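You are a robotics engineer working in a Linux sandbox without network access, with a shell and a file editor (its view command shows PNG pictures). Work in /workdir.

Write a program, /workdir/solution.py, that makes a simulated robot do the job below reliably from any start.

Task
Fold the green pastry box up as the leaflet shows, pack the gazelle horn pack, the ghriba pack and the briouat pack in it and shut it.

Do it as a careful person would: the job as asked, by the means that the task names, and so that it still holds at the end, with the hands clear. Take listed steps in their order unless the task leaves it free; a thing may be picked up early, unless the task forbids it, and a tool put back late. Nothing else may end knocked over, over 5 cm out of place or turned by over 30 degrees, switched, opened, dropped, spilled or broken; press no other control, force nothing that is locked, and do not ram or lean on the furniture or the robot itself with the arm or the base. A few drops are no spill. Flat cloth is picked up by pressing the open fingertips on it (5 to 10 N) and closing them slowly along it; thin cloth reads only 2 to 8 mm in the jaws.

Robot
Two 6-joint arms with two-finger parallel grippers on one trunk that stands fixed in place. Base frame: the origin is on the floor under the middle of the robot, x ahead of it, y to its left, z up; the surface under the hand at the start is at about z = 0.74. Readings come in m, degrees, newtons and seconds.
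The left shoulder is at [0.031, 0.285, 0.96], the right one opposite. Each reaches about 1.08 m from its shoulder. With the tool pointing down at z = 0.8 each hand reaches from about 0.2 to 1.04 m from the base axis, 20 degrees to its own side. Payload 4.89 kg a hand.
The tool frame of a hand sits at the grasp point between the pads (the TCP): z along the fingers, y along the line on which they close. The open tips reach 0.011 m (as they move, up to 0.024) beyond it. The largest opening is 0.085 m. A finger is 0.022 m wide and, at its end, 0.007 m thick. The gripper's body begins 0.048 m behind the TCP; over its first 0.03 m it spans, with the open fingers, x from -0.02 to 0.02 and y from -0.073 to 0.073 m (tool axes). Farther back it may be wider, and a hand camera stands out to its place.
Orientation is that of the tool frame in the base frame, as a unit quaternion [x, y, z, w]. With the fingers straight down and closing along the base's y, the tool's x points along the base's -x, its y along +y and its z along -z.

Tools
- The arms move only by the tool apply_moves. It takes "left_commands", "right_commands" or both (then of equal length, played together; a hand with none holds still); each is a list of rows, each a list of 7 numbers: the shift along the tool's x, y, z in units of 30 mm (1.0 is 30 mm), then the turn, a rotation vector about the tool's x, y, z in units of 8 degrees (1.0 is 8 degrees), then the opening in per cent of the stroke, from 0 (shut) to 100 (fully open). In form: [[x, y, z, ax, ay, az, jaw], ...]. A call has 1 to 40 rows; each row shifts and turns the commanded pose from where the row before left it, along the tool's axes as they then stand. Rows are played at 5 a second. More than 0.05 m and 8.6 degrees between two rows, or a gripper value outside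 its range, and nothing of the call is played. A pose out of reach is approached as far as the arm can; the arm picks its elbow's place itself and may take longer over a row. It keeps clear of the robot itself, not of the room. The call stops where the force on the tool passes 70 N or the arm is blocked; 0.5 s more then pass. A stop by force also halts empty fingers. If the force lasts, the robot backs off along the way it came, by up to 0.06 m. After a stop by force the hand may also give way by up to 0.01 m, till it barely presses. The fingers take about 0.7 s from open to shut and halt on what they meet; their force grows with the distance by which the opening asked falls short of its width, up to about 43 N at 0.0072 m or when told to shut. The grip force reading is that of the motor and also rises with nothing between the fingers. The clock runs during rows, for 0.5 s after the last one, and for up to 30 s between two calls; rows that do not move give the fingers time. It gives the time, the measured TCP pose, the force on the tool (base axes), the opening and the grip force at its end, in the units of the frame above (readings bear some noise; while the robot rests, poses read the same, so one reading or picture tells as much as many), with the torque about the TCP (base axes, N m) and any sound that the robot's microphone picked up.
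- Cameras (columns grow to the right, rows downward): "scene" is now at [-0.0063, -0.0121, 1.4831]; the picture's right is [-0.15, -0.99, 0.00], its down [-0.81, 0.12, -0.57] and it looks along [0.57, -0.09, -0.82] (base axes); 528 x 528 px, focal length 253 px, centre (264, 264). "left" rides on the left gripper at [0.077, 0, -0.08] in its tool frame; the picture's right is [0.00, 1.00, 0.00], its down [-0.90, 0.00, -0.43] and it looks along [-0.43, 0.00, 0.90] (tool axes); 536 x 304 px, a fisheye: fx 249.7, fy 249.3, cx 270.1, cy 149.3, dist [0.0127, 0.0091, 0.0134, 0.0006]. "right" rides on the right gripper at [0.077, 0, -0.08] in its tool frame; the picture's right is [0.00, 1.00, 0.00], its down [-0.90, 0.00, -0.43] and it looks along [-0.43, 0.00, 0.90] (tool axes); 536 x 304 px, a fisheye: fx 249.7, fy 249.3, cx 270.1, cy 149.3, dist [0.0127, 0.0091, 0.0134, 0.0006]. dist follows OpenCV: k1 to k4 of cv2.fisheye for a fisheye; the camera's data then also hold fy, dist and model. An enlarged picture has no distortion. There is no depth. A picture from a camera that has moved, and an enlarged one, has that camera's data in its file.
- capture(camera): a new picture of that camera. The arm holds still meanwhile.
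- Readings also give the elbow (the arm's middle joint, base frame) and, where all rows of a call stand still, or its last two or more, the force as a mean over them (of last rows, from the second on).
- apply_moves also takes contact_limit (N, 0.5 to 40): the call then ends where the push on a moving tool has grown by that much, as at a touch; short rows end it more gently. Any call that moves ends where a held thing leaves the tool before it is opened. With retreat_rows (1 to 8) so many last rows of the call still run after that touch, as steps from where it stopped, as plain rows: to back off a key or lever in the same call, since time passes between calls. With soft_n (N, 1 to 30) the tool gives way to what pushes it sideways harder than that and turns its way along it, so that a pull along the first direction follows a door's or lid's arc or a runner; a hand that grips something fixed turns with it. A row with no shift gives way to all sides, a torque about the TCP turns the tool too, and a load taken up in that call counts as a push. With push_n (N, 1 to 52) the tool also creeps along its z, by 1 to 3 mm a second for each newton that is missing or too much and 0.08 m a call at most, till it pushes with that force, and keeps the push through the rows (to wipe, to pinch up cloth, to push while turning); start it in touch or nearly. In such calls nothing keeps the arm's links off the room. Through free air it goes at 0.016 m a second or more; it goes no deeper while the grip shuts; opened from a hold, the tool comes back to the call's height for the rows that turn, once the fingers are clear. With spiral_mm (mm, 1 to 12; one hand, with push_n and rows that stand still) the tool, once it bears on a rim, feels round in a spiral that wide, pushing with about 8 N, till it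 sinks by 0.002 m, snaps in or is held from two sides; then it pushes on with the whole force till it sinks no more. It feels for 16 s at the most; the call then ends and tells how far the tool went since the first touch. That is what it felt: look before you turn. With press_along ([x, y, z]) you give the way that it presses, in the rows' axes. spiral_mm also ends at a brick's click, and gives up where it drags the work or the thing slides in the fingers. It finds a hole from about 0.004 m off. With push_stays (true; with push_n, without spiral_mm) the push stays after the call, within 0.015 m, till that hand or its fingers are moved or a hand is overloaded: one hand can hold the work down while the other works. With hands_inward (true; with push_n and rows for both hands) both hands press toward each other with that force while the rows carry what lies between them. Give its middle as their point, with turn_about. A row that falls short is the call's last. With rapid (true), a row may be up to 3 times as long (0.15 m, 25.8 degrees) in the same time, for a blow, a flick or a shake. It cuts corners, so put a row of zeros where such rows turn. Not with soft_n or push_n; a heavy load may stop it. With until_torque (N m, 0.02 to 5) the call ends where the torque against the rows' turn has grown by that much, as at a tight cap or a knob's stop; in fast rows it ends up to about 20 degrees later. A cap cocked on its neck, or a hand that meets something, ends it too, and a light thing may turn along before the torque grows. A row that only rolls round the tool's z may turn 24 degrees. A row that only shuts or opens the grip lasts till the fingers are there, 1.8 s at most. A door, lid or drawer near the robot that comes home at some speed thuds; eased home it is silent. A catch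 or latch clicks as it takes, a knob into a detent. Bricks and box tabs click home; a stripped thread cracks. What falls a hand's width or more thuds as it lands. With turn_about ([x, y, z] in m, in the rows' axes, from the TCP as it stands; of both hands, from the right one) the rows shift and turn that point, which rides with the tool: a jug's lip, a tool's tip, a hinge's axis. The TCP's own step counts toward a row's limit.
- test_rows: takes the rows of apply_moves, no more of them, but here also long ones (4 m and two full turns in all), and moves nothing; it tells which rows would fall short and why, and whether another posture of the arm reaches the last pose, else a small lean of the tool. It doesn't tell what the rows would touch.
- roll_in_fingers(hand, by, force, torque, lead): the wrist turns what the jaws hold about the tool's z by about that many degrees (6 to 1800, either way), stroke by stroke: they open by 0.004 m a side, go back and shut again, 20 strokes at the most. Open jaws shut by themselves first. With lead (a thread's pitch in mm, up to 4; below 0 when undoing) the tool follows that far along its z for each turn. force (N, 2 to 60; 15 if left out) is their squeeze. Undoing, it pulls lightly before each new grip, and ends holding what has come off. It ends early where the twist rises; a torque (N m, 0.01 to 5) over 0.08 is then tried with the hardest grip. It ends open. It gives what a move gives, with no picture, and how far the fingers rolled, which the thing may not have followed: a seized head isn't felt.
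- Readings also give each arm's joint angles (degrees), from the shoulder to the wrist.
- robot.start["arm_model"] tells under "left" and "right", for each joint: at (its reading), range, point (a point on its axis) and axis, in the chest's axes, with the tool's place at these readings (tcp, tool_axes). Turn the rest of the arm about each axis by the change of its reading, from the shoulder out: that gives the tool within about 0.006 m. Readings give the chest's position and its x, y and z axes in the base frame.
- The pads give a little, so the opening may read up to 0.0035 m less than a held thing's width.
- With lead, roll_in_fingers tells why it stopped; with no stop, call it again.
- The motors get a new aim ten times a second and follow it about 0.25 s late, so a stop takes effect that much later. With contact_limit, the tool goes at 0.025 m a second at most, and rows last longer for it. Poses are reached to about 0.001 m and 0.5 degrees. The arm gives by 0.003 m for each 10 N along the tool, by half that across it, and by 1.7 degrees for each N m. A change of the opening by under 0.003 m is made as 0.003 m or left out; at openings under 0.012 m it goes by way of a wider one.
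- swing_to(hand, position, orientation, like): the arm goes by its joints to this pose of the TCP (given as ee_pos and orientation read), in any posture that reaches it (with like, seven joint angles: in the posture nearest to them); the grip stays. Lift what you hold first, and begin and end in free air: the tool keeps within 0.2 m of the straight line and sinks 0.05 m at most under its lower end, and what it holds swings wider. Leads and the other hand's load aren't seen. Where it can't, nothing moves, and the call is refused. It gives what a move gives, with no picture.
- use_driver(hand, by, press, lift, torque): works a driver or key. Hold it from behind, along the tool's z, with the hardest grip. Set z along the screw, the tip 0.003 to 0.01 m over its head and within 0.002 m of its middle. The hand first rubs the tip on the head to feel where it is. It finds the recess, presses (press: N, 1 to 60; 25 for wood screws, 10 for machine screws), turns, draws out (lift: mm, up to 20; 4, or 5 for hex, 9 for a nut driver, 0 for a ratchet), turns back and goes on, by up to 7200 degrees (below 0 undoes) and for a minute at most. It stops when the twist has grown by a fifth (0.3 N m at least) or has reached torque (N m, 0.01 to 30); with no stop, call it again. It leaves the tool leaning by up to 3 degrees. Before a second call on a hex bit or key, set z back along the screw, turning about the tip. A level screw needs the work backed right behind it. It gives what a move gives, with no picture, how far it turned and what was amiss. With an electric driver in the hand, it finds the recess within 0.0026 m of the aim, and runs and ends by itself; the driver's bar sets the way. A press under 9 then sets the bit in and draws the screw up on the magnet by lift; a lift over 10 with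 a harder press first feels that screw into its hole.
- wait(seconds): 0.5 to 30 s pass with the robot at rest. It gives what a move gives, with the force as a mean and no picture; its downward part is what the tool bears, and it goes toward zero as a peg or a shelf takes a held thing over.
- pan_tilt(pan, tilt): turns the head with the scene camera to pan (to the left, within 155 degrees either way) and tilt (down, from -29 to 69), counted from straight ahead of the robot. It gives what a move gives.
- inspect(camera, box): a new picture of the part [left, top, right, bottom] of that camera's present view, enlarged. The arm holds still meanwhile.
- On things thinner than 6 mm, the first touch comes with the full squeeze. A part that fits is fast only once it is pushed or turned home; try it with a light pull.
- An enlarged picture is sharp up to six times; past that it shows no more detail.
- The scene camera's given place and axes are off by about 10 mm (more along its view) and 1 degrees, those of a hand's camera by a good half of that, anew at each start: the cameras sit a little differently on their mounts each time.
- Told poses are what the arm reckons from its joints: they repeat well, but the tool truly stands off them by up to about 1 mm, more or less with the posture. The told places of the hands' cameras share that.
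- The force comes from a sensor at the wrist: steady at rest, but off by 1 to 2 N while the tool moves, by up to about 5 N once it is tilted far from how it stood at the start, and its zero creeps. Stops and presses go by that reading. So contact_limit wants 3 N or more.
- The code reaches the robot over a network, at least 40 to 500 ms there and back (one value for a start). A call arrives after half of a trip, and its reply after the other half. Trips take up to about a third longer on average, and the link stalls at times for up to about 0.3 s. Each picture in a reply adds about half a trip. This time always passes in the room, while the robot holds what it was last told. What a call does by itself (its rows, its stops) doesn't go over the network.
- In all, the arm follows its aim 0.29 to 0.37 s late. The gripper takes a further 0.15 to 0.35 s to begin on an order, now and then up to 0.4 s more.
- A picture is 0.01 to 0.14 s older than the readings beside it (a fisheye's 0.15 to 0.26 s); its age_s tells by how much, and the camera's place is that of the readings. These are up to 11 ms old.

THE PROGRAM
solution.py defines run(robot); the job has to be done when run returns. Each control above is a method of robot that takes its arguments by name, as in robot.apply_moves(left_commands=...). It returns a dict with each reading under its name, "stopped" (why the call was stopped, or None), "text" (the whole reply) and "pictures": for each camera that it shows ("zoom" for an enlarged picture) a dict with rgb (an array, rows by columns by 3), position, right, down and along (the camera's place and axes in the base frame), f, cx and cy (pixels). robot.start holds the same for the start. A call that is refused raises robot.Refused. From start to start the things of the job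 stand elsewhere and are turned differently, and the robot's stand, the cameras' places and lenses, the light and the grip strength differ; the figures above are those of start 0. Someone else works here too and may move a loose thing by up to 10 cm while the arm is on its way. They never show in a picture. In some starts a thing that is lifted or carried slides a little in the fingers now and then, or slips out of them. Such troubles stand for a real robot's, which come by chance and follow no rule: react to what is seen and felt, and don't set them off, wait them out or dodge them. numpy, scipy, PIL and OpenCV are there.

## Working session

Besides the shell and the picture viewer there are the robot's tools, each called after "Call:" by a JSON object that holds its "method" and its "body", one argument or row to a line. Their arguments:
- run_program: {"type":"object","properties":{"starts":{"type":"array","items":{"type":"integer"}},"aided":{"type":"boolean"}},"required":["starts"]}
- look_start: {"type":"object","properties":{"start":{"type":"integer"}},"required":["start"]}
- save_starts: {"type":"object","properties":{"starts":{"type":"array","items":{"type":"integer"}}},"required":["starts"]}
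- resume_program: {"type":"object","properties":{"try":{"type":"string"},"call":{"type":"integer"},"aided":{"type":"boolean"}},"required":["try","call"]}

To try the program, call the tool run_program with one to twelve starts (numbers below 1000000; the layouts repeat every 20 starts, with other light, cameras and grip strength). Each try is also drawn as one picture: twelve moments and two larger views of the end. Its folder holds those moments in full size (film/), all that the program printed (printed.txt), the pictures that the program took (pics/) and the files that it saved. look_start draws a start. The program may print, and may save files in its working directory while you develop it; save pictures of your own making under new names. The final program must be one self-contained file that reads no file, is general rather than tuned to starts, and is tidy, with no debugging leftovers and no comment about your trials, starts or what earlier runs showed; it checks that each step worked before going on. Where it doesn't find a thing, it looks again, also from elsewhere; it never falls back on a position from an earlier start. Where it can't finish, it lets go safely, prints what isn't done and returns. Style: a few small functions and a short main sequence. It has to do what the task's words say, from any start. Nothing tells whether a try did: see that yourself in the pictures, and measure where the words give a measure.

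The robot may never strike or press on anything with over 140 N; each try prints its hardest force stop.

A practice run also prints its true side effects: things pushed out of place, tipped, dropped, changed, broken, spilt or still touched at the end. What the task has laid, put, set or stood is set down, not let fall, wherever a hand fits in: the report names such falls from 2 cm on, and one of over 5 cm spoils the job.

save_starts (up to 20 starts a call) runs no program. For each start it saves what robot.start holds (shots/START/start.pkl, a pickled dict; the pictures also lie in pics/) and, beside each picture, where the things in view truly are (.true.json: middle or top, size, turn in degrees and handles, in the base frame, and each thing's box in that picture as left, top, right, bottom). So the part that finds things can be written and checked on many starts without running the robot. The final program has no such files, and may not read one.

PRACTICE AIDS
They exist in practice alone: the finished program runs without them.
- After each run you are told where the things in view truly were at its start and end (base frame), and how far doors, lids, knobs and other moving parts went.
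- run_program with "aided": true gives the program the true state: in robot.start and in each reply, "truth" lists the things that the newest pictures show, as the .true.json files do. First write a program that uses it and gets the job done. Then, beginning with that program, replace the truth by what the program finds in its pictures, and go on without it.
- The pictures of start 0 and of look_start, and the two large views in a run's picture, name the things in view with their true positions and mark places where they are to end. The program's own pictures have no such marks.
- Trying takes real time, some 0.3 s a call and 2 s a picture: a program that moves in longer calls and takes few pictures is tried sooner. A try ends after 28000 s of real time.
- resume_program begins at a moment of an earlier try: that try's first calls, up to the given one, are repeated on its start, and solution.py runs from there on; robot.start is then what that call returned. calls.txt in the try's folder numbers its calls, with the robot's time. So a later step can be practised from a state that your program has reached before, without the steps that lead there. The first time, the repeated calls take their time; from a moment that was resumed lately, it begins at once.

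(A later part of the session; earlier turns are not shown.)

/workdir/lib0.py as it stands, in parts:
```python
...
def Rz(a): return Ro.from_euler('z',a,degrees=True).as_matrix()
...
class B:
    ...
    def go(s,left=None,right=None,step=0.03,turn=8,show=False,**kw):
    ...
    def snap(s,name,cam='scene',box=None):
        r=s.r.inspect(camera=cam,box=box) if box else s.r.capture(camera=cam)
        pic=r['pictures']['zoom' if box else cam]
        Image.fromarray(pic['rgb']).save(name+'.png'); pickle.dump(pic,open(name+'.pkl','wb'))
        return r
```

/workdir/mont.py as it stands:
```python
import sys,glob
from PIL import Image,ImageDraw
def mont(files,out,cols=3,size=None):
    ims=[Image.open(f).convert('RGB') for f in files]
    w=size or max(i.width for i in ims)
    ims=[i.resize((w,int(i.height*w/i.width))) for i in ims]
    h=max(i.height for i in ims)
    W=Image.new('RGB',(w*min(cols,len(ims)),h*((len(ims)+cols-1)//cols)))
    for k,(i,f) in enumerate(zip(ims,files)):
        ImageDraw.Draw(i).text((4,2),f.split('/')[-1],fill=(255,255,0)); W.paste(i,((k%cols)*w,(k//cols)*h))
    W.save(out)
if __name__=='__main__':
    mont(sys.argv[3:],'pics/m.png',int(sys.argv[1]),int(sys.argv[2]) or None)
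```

View /workdir/pics/m.png

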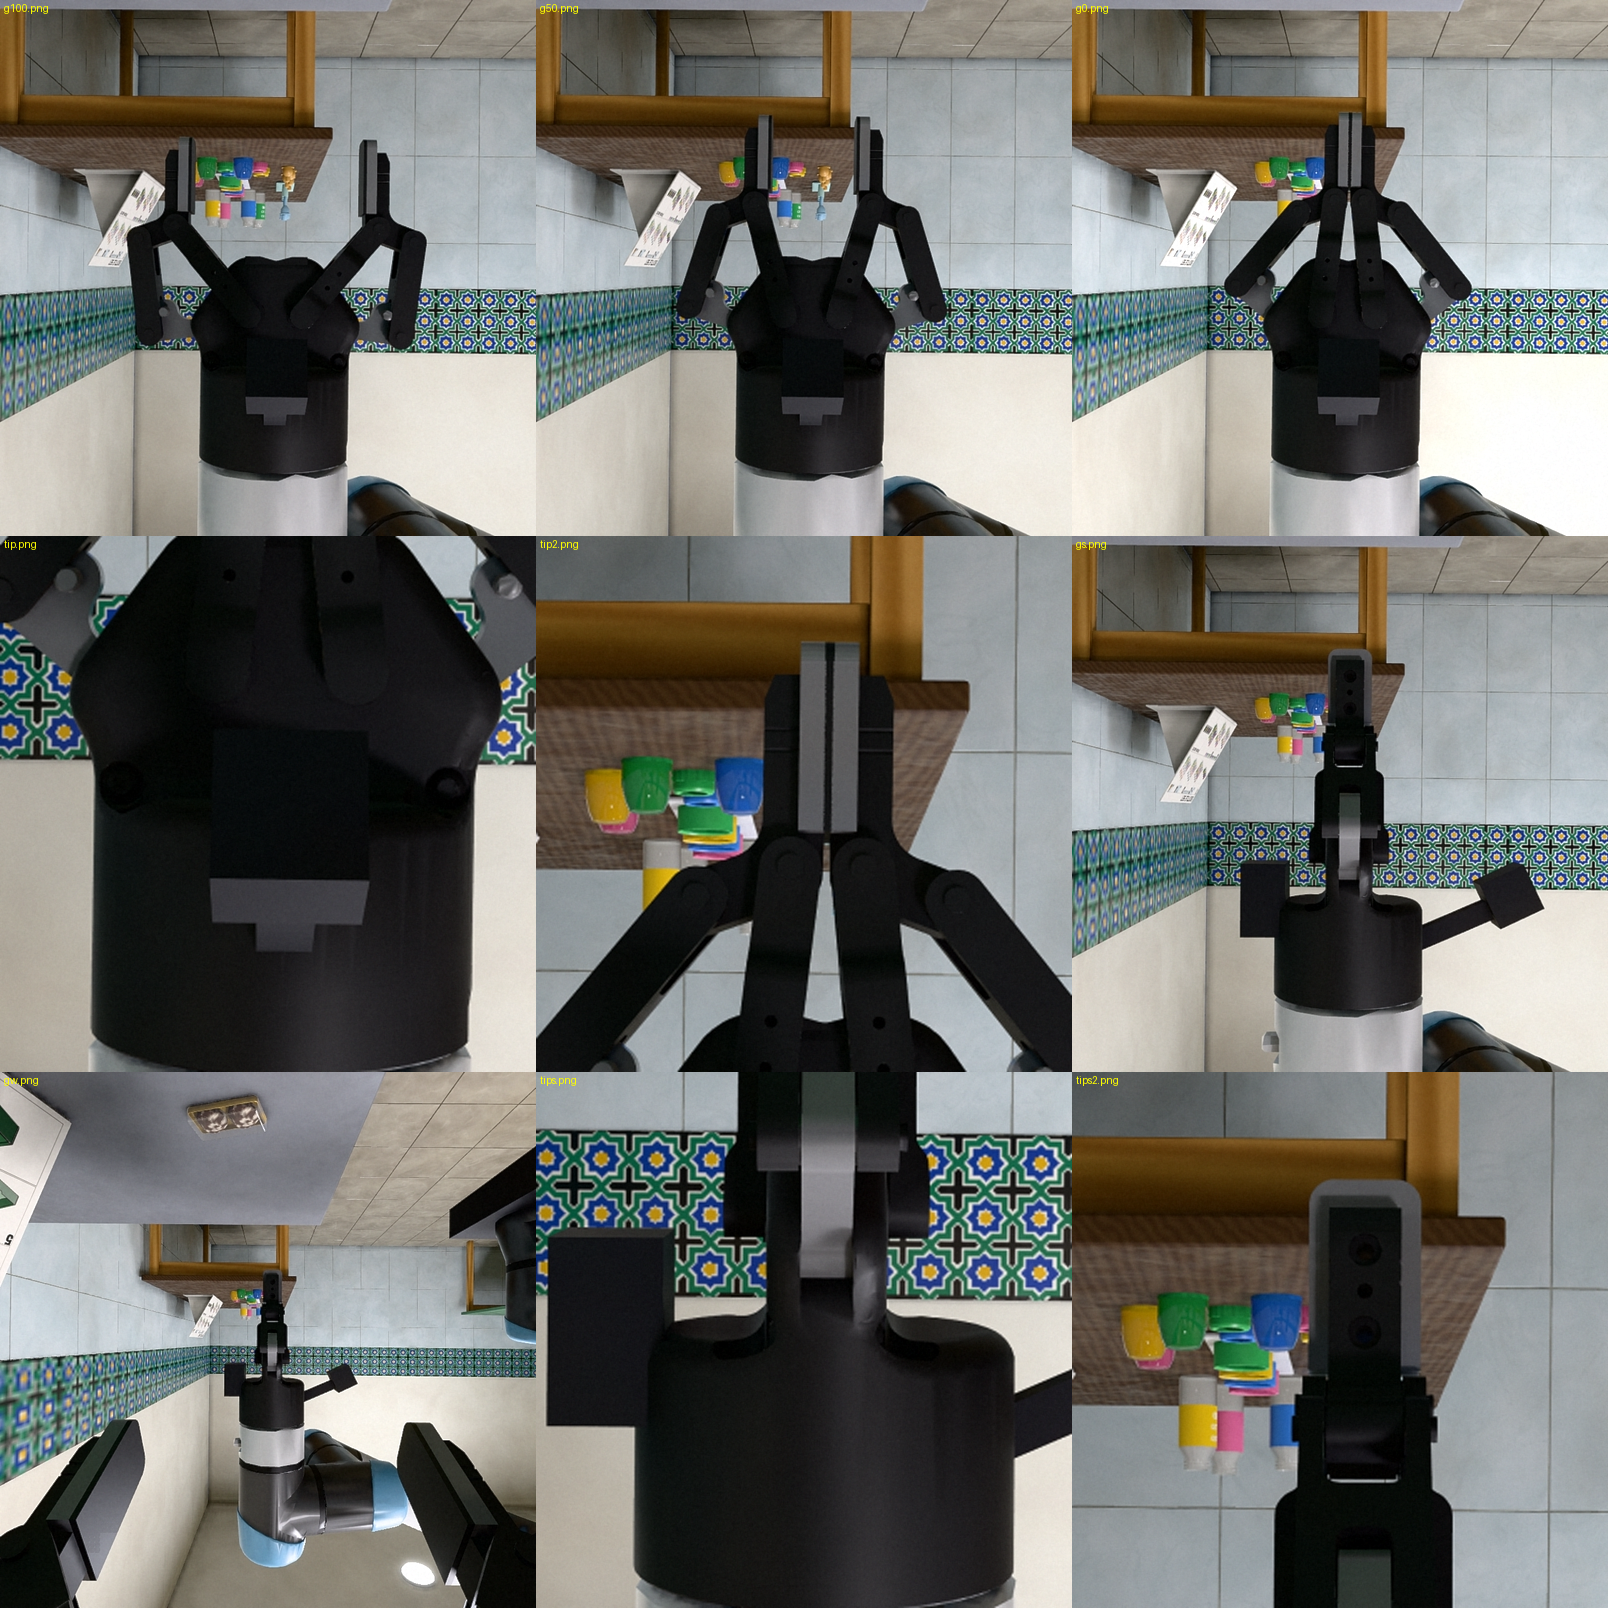

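```bash
cd /workdir; cat >> lib0.py <<'E'
def ori(z,y):
    z=np.array(z,float);z/=np.linalg.norm(z);y=np.array(y,float);y-=z*(y@z);y/=np.linalg.norm(y)
    return np.column_stack([np.cross(y,z),y,z])
class F:
    def __init__(s,truth):
        d={t['name']:t for t in truth}
        s.c=np.array(d['green pastry box']['centre']); s.c[2]=0.74
        a=d['green pastry box']['yaw']
        l,r=d.get('green pastry box left inner wall'),d.get('green pastry box right inner wall')
        if l and r:
            v=np.array(r['centre'])-l['centre'];a=np.degrees(np.arctan2(v[1],v[0]))
        s.Q=Rz(a)
    def W(s,*p): return s.c+s.Q@np.array(p,float)/1000
    def T(s,p,R,j=0,tip=24):
        return (s.W(*p)-s.Q@R[:,2]*tip/1000,s.Q@R,j)
    def loc(s,b,h,tip=24):
        R=Ro.from_quat(b.last[h+'_orientation']).as_matrix()
        return np.round(s.Q.T@(np.array(b.last[h+'_ee_pos'])+R[:,2]*tip/1000-s.c)*1000,1),np.round(s.Q.T@b.last[h+'_ft_force'],1)
def ang(r):
    o=[]
    for t in r.get('truth',[]):
        n=t['name'].replace('green pastry box','').strip()
        if 'now' in t: o.append('%s=%.0f'%(''.join(w[0] for w in n.split()).upper(),t['now']))
        elif n=='': o.append('box %s %s tilt %s'%(t['centre'],t['yaw'],t['tilt']))
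    return ' '.join(o)
E
cat > solution.py <<'E'
import sys,os; sys.path.insert(0,'/workdir')
from lib0 import *
def run(robot):
    b=B(robot); f=F(robot.start['truth'])
    robot.pan_tilt(pan=-5,tilt=55)
    s,c=np.sin(np.radians(30)),np.cos(np.radians(30))
    RL=ori([s,0,-c],[-1,0,0]); RR=ori([-0.2,0,-1],[-1,0,0])
    RR=ori([0,0,-1],[-1,0,0])
    b.go(left=[f.T((-70,30,60),RL),f.T((-70,30,15),RL)],right=[f.T((50,-125,60),RR),f.T((50,-125,8),RR)])
    b.go(left=[f.T((-70,30,-3),RL)],contact_limit=8,step=0.002); print(f.loc(b,'left'))
    b.go(left=[(None,None)]*5,push_n=12,press_along=list(RL.T@[0,0,-1]),push_stays=True); print(f.loc(b,'left'),b.last['text'])
    b.go(right=[f.T((50,-128,8),RR)])
    b.go(right=[f.T((50,-128,-3),RR)],contact_limit=3,step=0.001); p,F_=f.loc(b,'right'); print(p,F_)
    z=p[2]+1.5
    def rep(n,pic=True):
        print(n,f.loc(b,'right'),f.loc(b,'left'),ang(b.snap(n,'scene',[200,200,330,330])) if pic else '')
    b.go(right=[f.T((50,-128,z),RR)]); rep('a0',0)
    for y in (-125,-124,-123,-122,-121.5):
        b.go(right=[f.T((50,y,z),RR)]); rep('a%d'%y,0)
    for dz in (3,6,10,15,20):
        b.go(right=[f.T((50,-121.5+53-np.sqrt(53**2-dz**2),z+dz),RR)],step=0.002); rep('b%d'%dz)
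    for y in (-110,-95,-80,-72):
        b.go(right=[f.T((50,y,z+20),RR)],step=0.005); rep('c%d'%y)
    b.go(right=[f.T((50,-130,z+20),RR)],step=0.01); rep('d')
    robot.wait(seconds=10); rep('e')
E
```

```text
(no output)
```

Call:
{"method": "run_program", "body": {
  "starts": [18],
  "aided": true
}}

```text
start 18: the program ran to its end; ended at 50 s after 34 calls; force stops 0; side effects: feast box is still touched; picture: runs/005_start18/film.png
truly, at the start (base frame, m): green pastry box middle [0.596, -0.073, 0.741], turned -87.0 degrees; gazelle horn pack middle [0.672, -0.34, 0.749], turned -107.0 degrees; green pastry box inside top [0.599, -0.073, 0.743], turned -87.0 degrees; ghriba pack middle [0.608, 0.231, 0.749], turned -75.0 degrees; briouat pack middle [0.824, -0.28, 0.749], turned 44.0 degrees; green pastry box left inner wall middle [0.585, 0.111, 0.741], turned to 0.0 degrees (shut 90.0, open 0.0); green pastry box left wall top middle [0.587, 0.081, 0.741], turned to 0.0 degrees (shut 90.0, open 0.0); green pastry box left outer wall middle [0.588, 0.052, 0.741], turned to -0.0 degrees (shut 90.0, open 0.0); green pastry box left front ear middle [0.505, 0.043, 0.741], turned to -0.0 degrees (shut 90.0, open 0.0); green pastry box left back ear middle [0.673, 0.052, 0.741], turned to 0.0 degrees (shut 90.0, open 0.0); green pastry box right inner wall middle [0.606, -0.257, 0.741], turned to 0.0 degrees (shut 90.0, open 0.0); green pastry box right wall top middle [0.604, -0.228, 0.741], turned to 0.0 degrees (shut 90.0, open 0.0); green pastry box right back ear middle [0.686, -0.189, 0.741], turned to 0.0 degrees (shut 90.0, open 0.0); green pastry box right outer wall middle [0.603, -0.198, 0.741], turned to -0.0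 degrees (shut 90.0, open 0.0); green pastry box right lid wing middle [0.772, -0.17, 0.741], turned to 0.0 degrees (shut 90.0, open 0.0); green pastry box left lid wing middle [0.76, 0.043, 0.741], turned to 0.0 degrees (shut 90.0, open 0.0)
truly, at the end (base frame, m): green pastry box middle [0.597, -0.073, 0.741], turned -86.0 degrees; gazelle horn pack middle [0.672, -0.34, 0.749], turned -107.0 degrees; green pastry box inside top [0.601, -0.073, 0.743], turned -86.0 degrees; ghriba pack middle [0.608, 0.231, 0.749], turned -75.0 degrees; briouat pack middle [0.824, -0.28, 0.749], turned 44.0 degrees; green pastry box left outer wall middle [0.589, 0.051, 0.741], turned to 0.0 degrees (shut 90.0, open 0.0); green pastry box left back ear middle [0.673, 0.053, 0.742], turned to 0.0 degrees (shut 90.0, open 0.0); green pastry box front wall middle [0.512, -0.079, 0.742], turned to 1.3 degrees (shut 90.0, open 0.0); green pastry box left wall top middle [0.587, 0.081, 0.742], turned to -0.0 degrees (shut 90.0, open 0.0); green pastry box right front ear middle [0.521, -0.2, 0.742], turned to -0.0 degrees (shut 90.0, open 0.0); green pastry box back wall middle [0.683, -0.068, 0.741], turned to 0.0 degrees (shut 90.0, open 0.0); green pastry box left inner wall middle [0.585, 0.11, 0.742], turned to -0.0 degrees (shut 90.0, open 0.0); green pastry box left front ear middle [0.505, 0.042, 0.742], turned to 0.0 degrees (shut 90.0, open 0.0); green pastry box left lid wing middle [0.761, 0.044, 0.741], turned to 0.0 degrees (shut 90.0, open 0.0); green pastry box right outer wall middle [0.605, -0.198, 0.742], turned to -0.0 degrees (shut 90.0, open 0.0); green pastry box lid middle [0.766, -0.062, 0.742], turned to -0.0 degrees (shut 90.0, open 0.0)
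truly, parts that move: green pastry box left inner wall turns from 90 (shut) to 0 (open) degrees: 0 at the start, 0 to 0 on the way, -0 at the end; green pastry box left wall top turns from 90 (shut) to 0 (open) degrees: 0 at the start, 0 to 0 on the way, -0 at the end; green pastry box left outer wall turns from 90 (shut) to 0 (open) degrees: -0 at the start, -0 to -0 on the way, 0 at the end; green pastry box left front ear turns from 90 (shut) to 0 (open) degrees: -0 at the start, -0 to -0 on the way, 0 at the end; green pastry box left back ear turns from 90 (shut) to 0 (open) degrees: 0 at the start, 0 to 0 on the way, 0 at the end; green pastry box right inner wall turns from 90 (shut) to 0 (open) degrees: 0 at the start, 0 to 0 on the way, 0 at the end; green pastry box right wall top turns from 90 (shut) to 0 (open) degrees: 0 at the start, 0 to 0 on the way, -0 at the end; green pastry box right back ear turns from 90 (shut) to 0 (open) degrees: 0 at the start, 0 to 0 on the way, 0 at the end
  3.6]), array([ 0.5, -1.8, -0.7])) (array([-70.1,  30.5,   4.2]), array([-0.9, -2.8, 12.8])) box [0.597, -0.073, 0.741] -86.0 tilt 0 LOW=0 FW=2 LBE=0 LWT=-0 RFE=-0 BW=0 LIW=-0 LFE=0 LLW=0 ROW=-0 L=-0
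b6 (array([  50.5, -121.6,    7. ]), array([-0. , -0.4,  0.2])) (array([-70.1,  30.6,   4.2]), array([-0.9, -2.7, 12.6])) box [0.597, -0.073, 0.741] -86.0 tilt 0 LOW=0 FW=1 LBE=0 LWT=-0 RFE=-0 BW=0 LIW=-0 LFE=0 LLW=0 ROW=-0 L=-0
b10 (array([  50.6, -120.9,   11.2]), array([-0.1, -0.6, -0.4])) (array([-70.1,  30.6,   4.2]), array([-0.7, -2.3, 12.5])) box [0.597, -0.073, 0.741] -86.0 tilt 0 LOW=0 FW=1 LBE=0 LWT=-0 RFE=-0 BW=0 LIW=-0 LFE=0 LLW=0 ROW=-0 L=-0
b15 (array([  50. , -119.1,   16.3]), array([-0.3, -0.4, -0.2])) (array([-70.1,  30.6,   4.2]), array([-0.8, -2.3, 12.7])) box [0.597, -0.073, 0.741] -86.0 tilt 0 LOW=0 LBE=0 FW=1 LWT=-0 RFE=-0 BW=0 LIW=-0 LFE=0 LLW=0 ROW=-0 L=-0
b20 (array([  50.3, -117.3,   21.2]), array([-0.3, -0.1, -0.5])) (array([-70.1,  30.6,   4.2]), array([-0.7, -2.2, 12.6])) box [0.597, -0.073, 0.741] -86.0 tilt 0 LOW=0 LBE=0 FW=1 LWT=-0 RFE=-0 BW=0 LIW=-0 LFE=0 LLW=0 ROW=-0 L=-0
c-110 (array([  50.1, -109.8,   21.8]), array([-0.2, -1.2, -0.3])) (array([-70.1,  30.8,   4.2]), array([-0.9, -2.2, 12.4])) box [0.597, -0.073, 0.741] -86.0 tilt 0 LOW=0 FW=1 LBE=0 LWT=-0 RFE=-0 BW=0 LIW=-0 LFE=0 ROW=-0 LLW=0 RWT=-0
c-95 (array([ 50.1, -94.9,  20.9]), array([-0.4, -1.2,  0.5])) (array([-70.1,  30.8,   4.2]), array([-0.6, -2.3, 12.8])) box [0.597, -0.073, 0.741] -86.0 tilt 0 LOW=0 FW=1 LBE=0 LWT=-0 RFE=-0 BW=0 LIW=-0 LFE=0 ROW=-0 LLW=0 RWT=-0
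c-80 (array([ 50.1, -80.2,  21.7]), array([ 0.6, -0.4,  0.7])) (array([-70.1,  30.8,   4.2]), array([-0.5, -2.3, 12.6])) box [0.597, -0.073, 0.741] -86.0 tilt 0 LOW=0 FW=1 LBE=0 LWT=-0 RFE=-0 BW=0 LIW=-0 ROW=-0 LFE=0 RWT=-0 LLW=0
c-72 (array([ 50.3, -72.2,  21.2]), array([-0.4, -0.2,  0. ])) (array([-70.1,  30.8,   4.2]), array([-0.9, -2.3, 12.6])) box [0.597, -0.073, 0.741] -86.0 tilt 0 LOW=0 FW=1 LBE=0 LWT=-0 RFE=-0 BW=0 LIW=-0 ROW=-0 LFE=0 RWT=-0 LLW=0
d (array([  50.3, -130.5,   21.3]), array([-0.4,  0.4,  0.3])) (array([-70. ,  30.8,   4.2]), array([-0.9, -2.2, 12.6])) box [0.597, -0.073, 0.741] -86.0 tilt 0 LOW=0 LBE=0 FW=1 LWT=-0 RFE=-0 BW=0 LIW=-0 LFE=0 LLW=0 ROW=-0 L=-0
e (array([  50.3, -130.5,   21.3]), array([-0.4,  0.4,  0.3])) (array([-70. ,  30.8,   4.2]), array([-0.9, -2.2, 12.6])) box [0.597, -0.073, 0.741] -86.0 tilt 0 LOW=0 LBE=0 FW=1 LWT=-0 RFE=-0 BW=0 LIW=-0 LFE=0 LLW=0 ROW=-0 L=-0
```

```bash
cd /workdir; d=$(ls -d runs/* | tail -1); cat $d/printed.txt; python3 mont.py 4 400 $(ls -tr $d/*.png | grep -v film)
```

```text
  STOP stopped in row 9 (left hand): the force on the tool changed by as much as was asked; the commanded pose now lies on the row's line, as far along as the tool got
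(array([-70.3,  29.9,   5.3]), array([ 0.4, -0.5,  1.6]))
(array([-70.5,  29.7,   4.2]), array([-0.9, -3.4, 11. ])) t: 9.7
left_ee_pos: [0.6208, 0.0111, 0.7649]
left_orientation: [-0.026, 0.965, -0.26, 0.01]
left_ft_force: [-3.4, 0.7, 11.0]
left_mean force: [-2.93, 0.76, 9.37]
left_still pressing with: 12
left_wrist_torque: [-0.13, -0.06, 0.03]
left_grip_width: 0.0
left_grip_force: 24.6
left_joint angles: [15.0, 42.0, 0.0, 102.7, 155.3, 61.5, 20.9]
left_elbow: [0.333, 0.339, 1.276]
right_ee_pos: [0.4738, -0.1299, 0.772]
right_orientation: [-0.028, 1.0, 0.002, 0.0]
right_ft_force: [0.4, -0.1, 0.8]
right_mean force: [0.15, -0.06, 0.89]
right_wrist_torque: [0.0, 0.06, 0.0]
right_grip_width: 0.0
right_grip_force: 24.9
right_joint angles: [19.6, 24.8, 0.0, 123.0, 147.8, 89.8, 16.4]
right_elbow: [0.2259, -0.354, 1.346]
left joints allow a turn about the tool's z of: [190.0, -150.0]
chest position: [-0.0002, -0.0002, 0.96]
chest axes: [[1.0, 0.0, 0.0003], [0.0, 1.0, 0.0], [-0.0003, 0.0, 1.0]]
head pan, tilt: [-5.0, 54.9]
  STOP stopped in row 11 (right hand): the force on the tool changed by as much as was asked; the commanded pose now lies on the row's line, as far along as the tool got
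[  49.4 -128.7   -0.2] [-0.5  0.6  0.7]
a0 (array([  50.6, -128.2,    1.3]), array([-1. , -0.1,  1.1])) (array([-70.4,  29.7,   4.2]), array([-0.8, -3.3, 11.2])) 
a-125 (array([  49.7, -124.9,    1.3]), array([-0.1, -0.4,  0.5])) (array([-70.4,  29.7,   4.2]), array([-0.9, -3.2, 11.1])) 
a-124 (array([  49.9, -124. ,    1.3]), array([ 0.1, -1.1,  0. ])) (array([-70.4,  29.8,   4.2]), array([-0.9, -3.1, 11.2])) 
a-123 (array([  50. , -123.1,    1.2]), array([-0.1, -2.5,  1.1])) (array([-70.4,  29.8,   4.2]), array([-0.8, -3.3, 11.5])) 
a-122 (array([  50.4, -122.4,    1.3]), array([ 0.3, -3.2,  0.8])) (array([-70.4,  30.1,   4.2]), array([-0.6, -2.4, 10.9])) 
a-121 (array([  50.6, -122. ,    1.4]), array([-0.1, -2.9,  1. ])) (array([-70.1,  30.3,   4.2]), array([-1. , -3.2, 12.7])) 
b3 (array([  50.5, -121.4,    3.6]), array([ 0.5, -1.8, -0.7])) (array([-70.1,  30.5,   4.2]), array([-0.9, -2.8, 12.8])) box [0.597, -0.073, 0.741] -86.0 tilt 0 LOW=0 FW=2 LBE=0 LWT=-0 RFE=-0 BW=0 LIW=-0 LFE=0 LLW=0 ROW=-0 L=-0
b6 (array([  50.5, -121.6,    7. ]), array([-0. , -0.4,  0.2])) (array([-70.1,  30.6,   4.2]), array([-0.9, -2.7, 12.6])) box [0.597, -0.073, 0.741] -86.0 tilt 0 LOW=0 FW=1 LBE=0 LWT=-0 RFE=-0 BW=0 LIW=-0 LFE=0 LLW=0 ROW=-0 L=-0
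b10 (array([  50.6, -120.9,   11.2]), array([-0.1, -0.6, -0.4])) (array([-70.1,  30.6,   4.2]), array([-0.7, -2.3, 12.5])) box [0.597, -0.073, 0.741] -86.0 tilt 0 LOW=0 FW=1 LBE=0 LWT=-0 RFE=-0 BW=0 LIW=-0 LFE=0 LLW=0 ROW=-0 L=-0
b15 (array([  50. , -119.1,   16.3]), array([-0.3, -0.4, -0.2])) (array([-70.1,  30.6,   4.2]), array([-0.8, -2.3, 12.7])) box [0.597, -0.073, 0.741] -86.0 tilt 0 LOW=0 LBE=0 FW=1 LWT=-0 RFE=-0 BW=0 LIW=-0 LFE=0 LLW=0 ROW=-0 L=-0
b20 (array([  50.3, -117.3,   21.2]), array([-0.3, -0.1, -0.5])) (array([-70.1,  30.6,   4.2]), array([-0.7, -2.2, 12.6])) box [0.597, -0.073, 0.741] -86.0 tilt 0 LOW=0 LBE=0 FW=1 LWT=-0 RFE=-0 BW=0 LIW=-0 LFE=0 LLW=0 ROW=-0 L=-0
c-110 (array([  50.1, -109.8,   21.8]), array([-0.2, -1.2, -0.3])) (array([-70.1,  30.8,   4.2]), array([-0.9, -2.2, 12.4])) box [0.597, -0.073, 0.741] -86.0 tilt 0 LOW=0 FW=1 LBE=0 LWT=-0 RFE=-0 BW=0 LIW=-0 LFE=0 ROW=-0 LLW=0 RWT=-0
c-95 (array([ 50.1, -94.9,  20.9]), array([-0.4, -1.2,  0.5])) (array([-70.1,  30.8,   4.2]), array([-0.6, -2.3, 12.8])) box [0.597, -0.073, 0.741] -86.0 tilt 0 LOW=0 FW=1 LBE=0 LWT=-0 RFE=-0 BW=0 LIW=-0 LFE=0 ROW=-0 LLW=0 RWT=-0
c-80 (array([ 50.1, -80.2,  21.7]), array([ 0.6, -0.4,  0.7])) (array([-70.1,  30.8,   4.2]), array([-0.5, -2.3, 12.6])) box [0.597, -0.073, 0.741] -86.0 tilt 0 LOW=0 FW=1 LBE=0 LWT=-0 RFE=-0 BW=0 LIW=-0 ROW=-0 LFE=0 RWT=-0 LLW=0
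c-72 (array([ 50.3, -72.2,  21.2]), array([-0.4, -0.2,  0. ])) (array([-70.1,  30.8,   4.2]), array([-0.9, -2.3, 12.6])) box [0.597, -0.073, 0.741] -86.0 tilt 0 LOW=0 FW=1 LBE=0 LWT=-0 RFE=-0 BW=0 LIW=-0 ROW=-0 LFE=0 RWT=-0 LLW=0
d (array([  50.3, -130.5,   21.3]), array([-0.4,  0.4,  0.3])) (array([-70. ,  30.8,   4.2]), array([-0.9, -2.2, 12.6])) box [0.597, -0.073, 0.741] -86.0 tilt 0 LOW=0 LBE=0 FW=1 LWT=-0 RFE=-0 BW=0 LIW=-0 LFE=0 LLW=0 ROW=-0 L=-0
e (array([  50.3, -130.5,   21.3]), array([-0.4,  0.4,  0.3])) (array([-70. ,  30.8,   4.2]), array([-0.9, -2.2, 12.6])) box [0.597, -0.073, 0.741] -86.0 tilt 0 LOW=0 LBE=0 FW=1 LWT=-0 RFE=-0 BW=0 LIW=-0 LFE=0 LLW=0 ROW=-0 L=-0
```

View /workdir/pics/m.png

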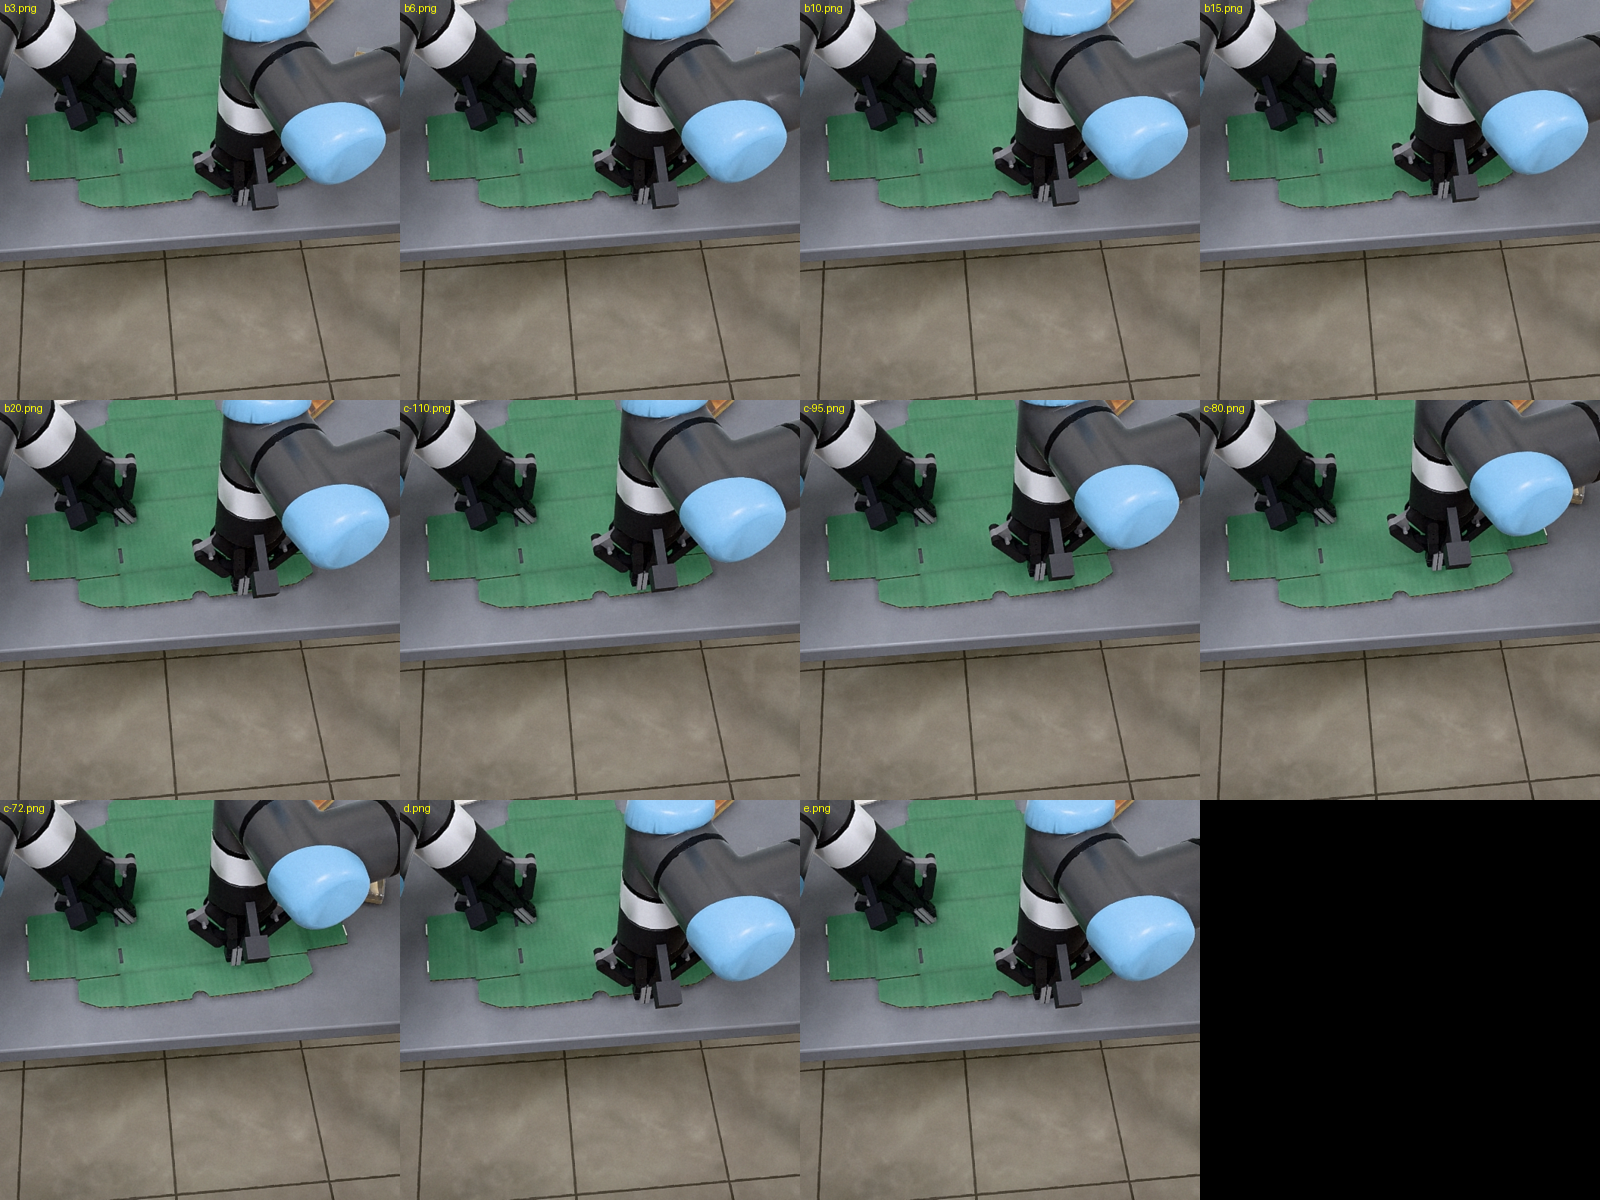

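```bash
cd /workdir; cat >> lib0.py <<'E'
import builtins
_log=open('log.txt','a') if 'runs' in __import__('os').getcwd() else None
def print(*a):
    if _log: builtins.print(*a,file=_log,flush=True)
    else: builtins.print(*a)
np.set_printoptions(suppress=True,precision=1)
def tiplen(j):
    y=12.5+j*0.425
    return 24-(np.sqrt(57.15**2-0**2)*0+ (56.9-np.sqrt(57.15**2-(y-12.5-5.5)**2)))*0.98
E
cat > solution.py <<'E'
import sys,os; sys.path.insert(0,'/workdir')
from lib0 import *
def run(robot):
    b=B(robot); f=F(robot.start['truth'])
    robot.pan_tilt(pan=-5,tilt=55)
    s,c=np.sin(np.radians(30)),np.cos(np.radians(30))
    RL=ori([s,0,-c],[0,1,0])
    if RL[0,0]>0: RL=ori([s,0,-c],[0,-1,0])
    RR=ori([0,0,-1],[0,1,0])
    if RR[0,0]<0: RR=ori([0,0,-1],[0,-1,0])
    b.go(left=[f.T((-50,0,60),RL,80,15),f.T((-50,0,15),RL,80,15)],right=[f.T((40,-125,60),RR),f.T((40,-125,8),RR)])
    b.go(left=[f.T((-50,0,-3),RL,80,15)],contact_limit=8,step=0.002); print(f.loc(b,'left',15))
    b.go(left=[(None,None)]*5,push_n=25,press_along=list(RL.T@[0,0,-1]),push_stays=True); print(f.loc(b,'left',15))
    b.go(right=[f.T((40,-125,-3),RR)],contact_limit=3,step=0.001); p,F_=f.loc(b,'right'); print(p,F_)
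    z=p[2]+0.8
    def rep(n,pic=True):
        print(n,*f.loc(b,'right'),*f.loc(b,'left',15),ang(b.snap(n,'scene',[200,200,330,330])) if pic else '')
    b.go(right=[f.T((40,-125,z),RR)]); rep('a0',0)
    for y in (-121,-120,-119,-118,-117,-116,-115,-114):
        b.go(right=[f.T((40,y,z),RR)]); rep('a%d'%y,0)
        if f.loc(b,'right')[1][1]<-7: break
    for dz in (3,6,10,15,20):
        b.go(right=[f.T((40,y+53-np.sqrt(53**2-dz**2),z+dz),RR)],step=0.002); rep('b%d'%dz)
    for y in (-100,-85,-72):
        b.go(right=[f.T((40,y,z+20),RR)],step=0.005); rep('c%d'%y)
    b.go(right=[f.T((40,-130,z+20),RR)],step=0.01); rep('d')
    robot.wait(seconds=10); rep('e')
E
cat > show.sh <<'E'
d=$(ls -d /workdir/runs/* | tail -1); echo $d; cat $d/log.txt | cut -c1-${W:-220}; tail -5 $d/printed.txt; python3 /workdir/mont.py ${1:-4} ${2:-400} $(ls -tr $d/*.png | grep -v film)
E
chmod +x show.sh
```

```text
(no output)
```

Call:
{"method": "run_program", "body": {
  "starts": [18],
  "aided": true
}}

```text
start 18: the program ran to its end; ended at 50 s after 34 calls; force stops 0; side effects: feast box is still touched; picture: runs/006_start18/film.png
truly, at the start (base frame, m): green pastry box middle [0.596, -0.073, 0.741], turned -87.0 degrees; gazelle horn pack middle [0.672, -0.34, 0.749], turned -107.0 degrees; green pastry box inside top [0.599, -0.073, 0.743], turned -87.0 degrees; ghriba pack middle [0.608, 0.231, 0.749], turned -75.0 degrees; briouat pack middle [0.824, -0.28, 0.749], turned 44.0 degrees; green pastry box left inner wall middle [0.585, 0.111, 0.741], turned to 0.0 degrees (shut 90.0, open 0.0); green pastry box left wall top middle [0.587, 0.081, 0.741], turned to 0.0 degrees (shut 90.0, open 0.0); green pastry box left outer wall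 middle [0.588, 0.052, 0.741], turned to -0.0 degrees (shut 90.0, open 0.0); green pastry box left front ear middle [0.505, 0.043, 0.741], turned to -0.0 degrees (shut 90.0, open 0.0); green pastry box left back ear middle [0.673, 0.052, 0.741], turned to 0.0 degrees (shut 90.0, open 0.0); green pastry box right inner wall middle [0.606, -0.257, 0.741], turned to 0.0 degrees (shut 90.0, open 0.0); green pastry box right wall top middle [0.604, -0.228, 0.741], turned to 0.0 degrees (shut 90.0, open 0.0); green pastry box right back ear middle [0.686, -0.189, 0.741], turned to 0.0 degrees (shut 90.0, open 0.0); green pastry box right outer wall middle [0.603, -0.198, 0.741], turned to -0.0 degrees (shut 90.0, open 0.0); green pastry box right lid wing middle [0.772, -0.17, 0.741], turned to 0.0 degrees (shut 90.0, open 0.0); green pastry box left lid wing middle [0.76, 0.043, 0.741], turned to 0.0 degrees (shut 90.0, open 0.0)
truly, at the end (base frame, m): green pastry box middle [0.596, -0.073, 0.741], turned -87.0 degrees; gazelle horn pack middle [0.672, -0.34, 0.749], turned -107.0 degrees; green pastry box inside top [0.6, -0.073, 0.743], turned -87.0 degrees; ghriba pack middle [0.608, 0.231, 0.749], turned -75.0 degrees; briouat pack middle [0.824, -0.28, 0.749], turned 44.0 degrees; green pastry box left outer wall middle [0.589, 0.052, 0.741], turned to 0.0 degrees (shut 90.0, open 0.0); green pastry box front wall middle [0.511, -0.078, 0.742], turned to 0.0 degrees (shut 90.0, open 0.0); green pastry box left wall top middle [0.587, 0.082, 0.742], turned to -0.0 degrees (shut 90.0, open 0.0); green pastry box right front ear middle [0.518, -0.198, 0.742], turned to 0.0 degrees (shut 90.0, open 0.0); green pastry box back wall middle [0.681, -0.068, 0.741],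 turned to 0.0 degrees (shut 90.0, open 0.0); green pastry box left front ear middle [0.505, 0.043, 0.742], turned to 0.0 degrees (shut 90.0, open 0.0); green pastry box left back ear middle [0.673, 0.052, 0.741], turned to 0.0 degrees (shut 90.0, open 0.0); green pastry box left inner wall middle [0.585, 0.111, 0.742], turned to -0.0 degrees (shut 90.0, open 0.0); green pastry box right outer wall middle [0.603, -0.198, 0.741], turned to 0.0 degrees (shut 90.0, open 0.0); green pastry box right wall top middle [0.604, -0.228, 0.742], turned to -0.0 degrees (shut 90.0, open 0.0); green pastry box left lid wing middle [0.761, 0.043, 0.741], turned to 0.0 degrees (shut 90.0, open 0.0)
truly, parts that move: green pastry box left inner wall turns from 90 (shut) to 0 (open) degrees: 0 at the start, 0 to 0 on the way, -0 at the end; green pastry box left wall top turns from 90 (shut) to 0 (open) degrees: 0 at the start, 0 to 0 on the way, -0 at the end; green pastry box left outer wall turns from 90 (shut) to 0 (open) degrees: -0 at the start, -0 to -0 on the way, 0 at the end; green pastry box left front ear turns from 90 (shut) to 0 (open) degrees: -0 at the start, -0 to -0 on the way, 0 at the end; green pastry box left back ear turns from 90 (shut) to 0 (open) degrees: 0 at the start, 0 to 0 on the way, 0 at the end; green pastry box right inner wall turns from 90 (shut) to 0 (open) degrees: 0 at the start, 0 to 0 on the way, -0 at the end; green pastry box right wall top turns from 90 (shut) to 0 (open) degrees: 0 at the start, 0 to 0 on the way, -0 at the end; green pastry box right back ear turns from 90 (shut) to 0 (open) degrees: 0 at the start, 0 to 0 on the way, 0 at the end
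```

```bash
cd /workdir; ./show.sh 5 300
```

```text
/workdir/runs/006_start18
  STOP stopped in row 7 (left hand): the force on the tool changed by as much as was asked; the commanded pose now lies on the row's line, as far along as the tool got
(array([-49.7,  -0.3,  10.4]), array([-0.5, -1.3,  1.7]))
(array([-49.3,   0.2,   9.4]), array([ 1.7, -3.7, 24.3]))
  STOP stopped in row 11 (right hand): the force on the tool changed by as much as was asked; the commanded pose now lies on the row's line, as far along as the tool got
[  40.3 -125.4   -0.2] [0.3 0.8 0.6]
a0 [  39.3 -124.8    0.3] [0.3 0.5 0.4] [-49.3   0.2   9.4] [ 2.1 -3.4 24.2] 
a-121 [  39.6 -120.5    0.9] [-0.3  0.   0.2] [-49.3   0.2   9.4] [ 1.9 -3.5 24.2] 
a-120 [  39.4 -119.8    0.2] [-0.4 -0.1  0.3] [-49.3   0.2   9.4] [ 1.8 -3.7 24.6] 
a-119 [  40.  -119.     0.5] [0.1 0.3 0.2] [-49.3   0.2   9.4] [ 1.7 -3.8 24.2] 
a-118 [  40.  -118.5    0.7] [-0.3 -0.6  0.1] [-49.3   0.2   9.4] [ 1.5 -3.6 24.3] 
a-117 [  40.1 -117.2    1.8] [-0.1 -2.   4.1] [-49.3   0.2   9.4] [ 1.8 -3.4 24.1] 
a-116 [  39.9 -115.9    2.1] [ 0.3 -2.7  6.1] [-49.4   0.2   9.5] [ 1.8 -3.3 23.9] 
a-115 [  39.9 -115.7    2.3] [-0.1 -2.   4.7] [-49.4   0.2   9.5] [ 1.7 -3.3 24.2] 
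a-114 [  39.8 -114.9    2.2] [-0.6 -2.8  5.3] [-49.4   0.2   9.5] [ 1.6 -3.2 24.1] 
b3 [  39.9 -114.1    3.6] [ 0.3 -0.1 -0.1] [-49.4   0.2   9.4] [ 1.7 -3.5 24.4] box [0.596, -0.073, 0.741] -87.0 tilt 0 FW=0 LOW=0 RFE=0 LWT=-0 BW=0 LFE=0 LBE=0 LIW=-0 ROW=0 RWT=-0 LLW=0
b6 [  40.1 -113.5    6.6] [ 0.1 -0.9 -0.5] [-49.4   0.2   9.4] [ 1.8 -3.5 24.3] box [0.596, -0.073, 0.741] -87.0 tilt 0 FW=0 LOW=0 RFE=0 LWT=-0 BW=0 LFE=0 LBE=0 LIW=-0 ROW=0 RWT=-0 LLW=0
b10 [  39.8 -112.8   10.4] [ 0.2  0.1 -0.3] [-49.4   0.3   9.4] [ 1.6 -3.5 24.5] box [0.596, -0.073, 0.741] -87.0 tilt 0 FW=0 LOW=0 RFE=0 LWT=-0 BW=0 LFE=0 LBE=0 LIW=-0 ROW=0 RWT=-0 LLW=0
b15 [  40.  -112.    15.3] [-0.1 -0.7 -0.4] [-49.4   0.3   9.4] [ 1.6 -3.5 24.3] box [0.596, -0.073, 0.741] -87.0 tilt 0 FW=0 LOW=0 RFE=0 LWT=-0 BW=0 LFE=0 LBE=0 LIW=-0 ROW=0 RWT=-0 LLW=0
b20 [  40.2 -110.1   20.5] [-0.6 -0.5  0. ] [-49.4   0.3   9.4] [ 1.6 -3.5 24.5] box [0.596, -0.073, 0.741] -87.0 tilt 0 FW=0 LOW=0 RFE=0 LWT=-0 BW=0 LFE=0 LBE=0 LIW=-0 ROW=0 RWT=-0 LLW=0
c-100 [ 39.5 -99.8  21. ] [-0.4 -0.6 -0.1] [-49.4   0.3   9.4] [ 1.4 -3.4 24.2] box [0.596, -0.073, 0.741] -87.0 tilt 0 FW=0 LOW=0 RFE=0 LWT=-0 BW=0 LFE=0 LBE=0 LIW=-0 ROW=0 RWT=-0 LLW=0
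c-85 [ 40.  -84.9  20.7] [-0.6  0.2  0.4] [-49.4   0.3   9.4] [ 1.5 -3.4 24.6] box [0.596, -0.073, 0.741] -87.0 tilt 0 FW=0 LOW=0 RFE=0 LWT=-0 BW=0 LFE=0 LBE=0 ROW=0 LIW=-0 RWT=-0 RIW=-0
c-72 [ 39.8 -72.1  20.9] [ 0.7 -0.7 -0.2] [-49.4   0.3   9.4] [ 1.6 -3.3 24.3] box [0.596, -0.073, 0.741] -87.0 tilt 0 FW=0 LOW=0 RFE=0 LWT=-0 BW=0 LFE=0 LBE=0 ROW=0 LIW=-0 RWT=-0 RIW=-0
d [  40.1 -129.9   20.6] [-0.4  0.4  0.7] [-49.4   0.3   9.4] [ 1.5 -3.2 24.1] box [0.596, -0.073, 0.741] -87.0 tilt 0 LOW=0 FW=0 LWT=-0 RFE=0 BW=0 LFE=0 LBE=0 LIW=-0 ROW=0 RWT=-0 LLW=0
e [  40.1 -129.9   20.6] [-0.4  0.4  0.7] [-49.4   0.3   9.4] [ 1.5 -3.2 24.1] box [0.596, -0.073, 0.741] -87.0 tilt 0 LOW=0 FW=0 LWT=-0 RFE=0 BW=0 LFE=0 LBE=0 LIW=-0 ROW=0 RWT=-0 LLW=0
```

View /workdir/pics/m.png

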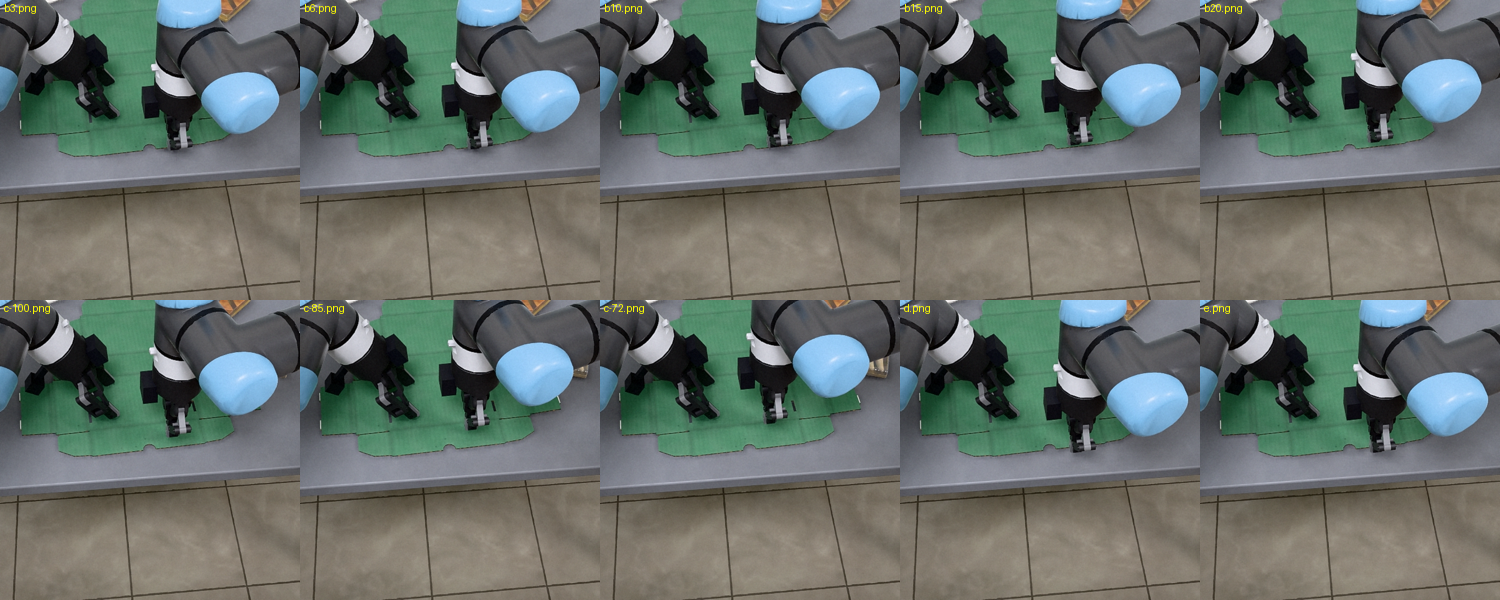

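```bash
cd /workdir; head -5 runs/006_start18/calls.txt; cat > solution.py <<'E'
import sys,os; sys.path.insert(0,'/workdir')
from lib0 import *
def run(robot):
    b=B(robot); f=F(pickle.load(open('/workdir/shots/18/start.pkl','rb')).get('truth') or __import__('json').load(open('/workdir/shots/18/pics/000_scene.true.json'))['things'])
    b.j['left']=80;b.j['right']=0
    def rep(n,pic=True):
        print(n,*f.loc(b,'right'),*f.loc(b,'left',15),ang(b.snap(n,'scene',[200,200,330,330])) if pic else '')
    RR=ori([0,0,-1],[-1,0,0])
    b.go(right=[f.T((40,-128,8),RR)])
    z=0.6
    b.go(right=[f.T((40,-128,z),RR)],step=0.003); rep('a0',0)
    for y in (-124,-123,-122,-121,-120,-119,-118,-117):
        b.go(right=[f.T((40,y,z),RR)]); rep('a%d'%y,0)
        if f.loc(b,'right')[1][1]<-7: break
    for dz in (3,6,10,15,20):
        b.go(right=[f.T((40,y+53-np.sqrt(53**2-dz**2),z+dz),RR)],step=0.002); rep('b%d'%dz)
    for y in (-100,-85,-72):
        b.go(right=[f.T((40,y,z+20),RR)],step=0.005); rep('c%d'%y)
    b.go(right=[f.T((40,-130,z+20),RR)],step=0.01); rep('d')
    robot.wait(seconds=10); rep('e')
E
```

```text
1 1.3 s pan_tilt
2 5.2 s apply_moves
3 7.3 s apply_moves
4 9.1 s apply_moves
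5 12.0 s apply_moves
```

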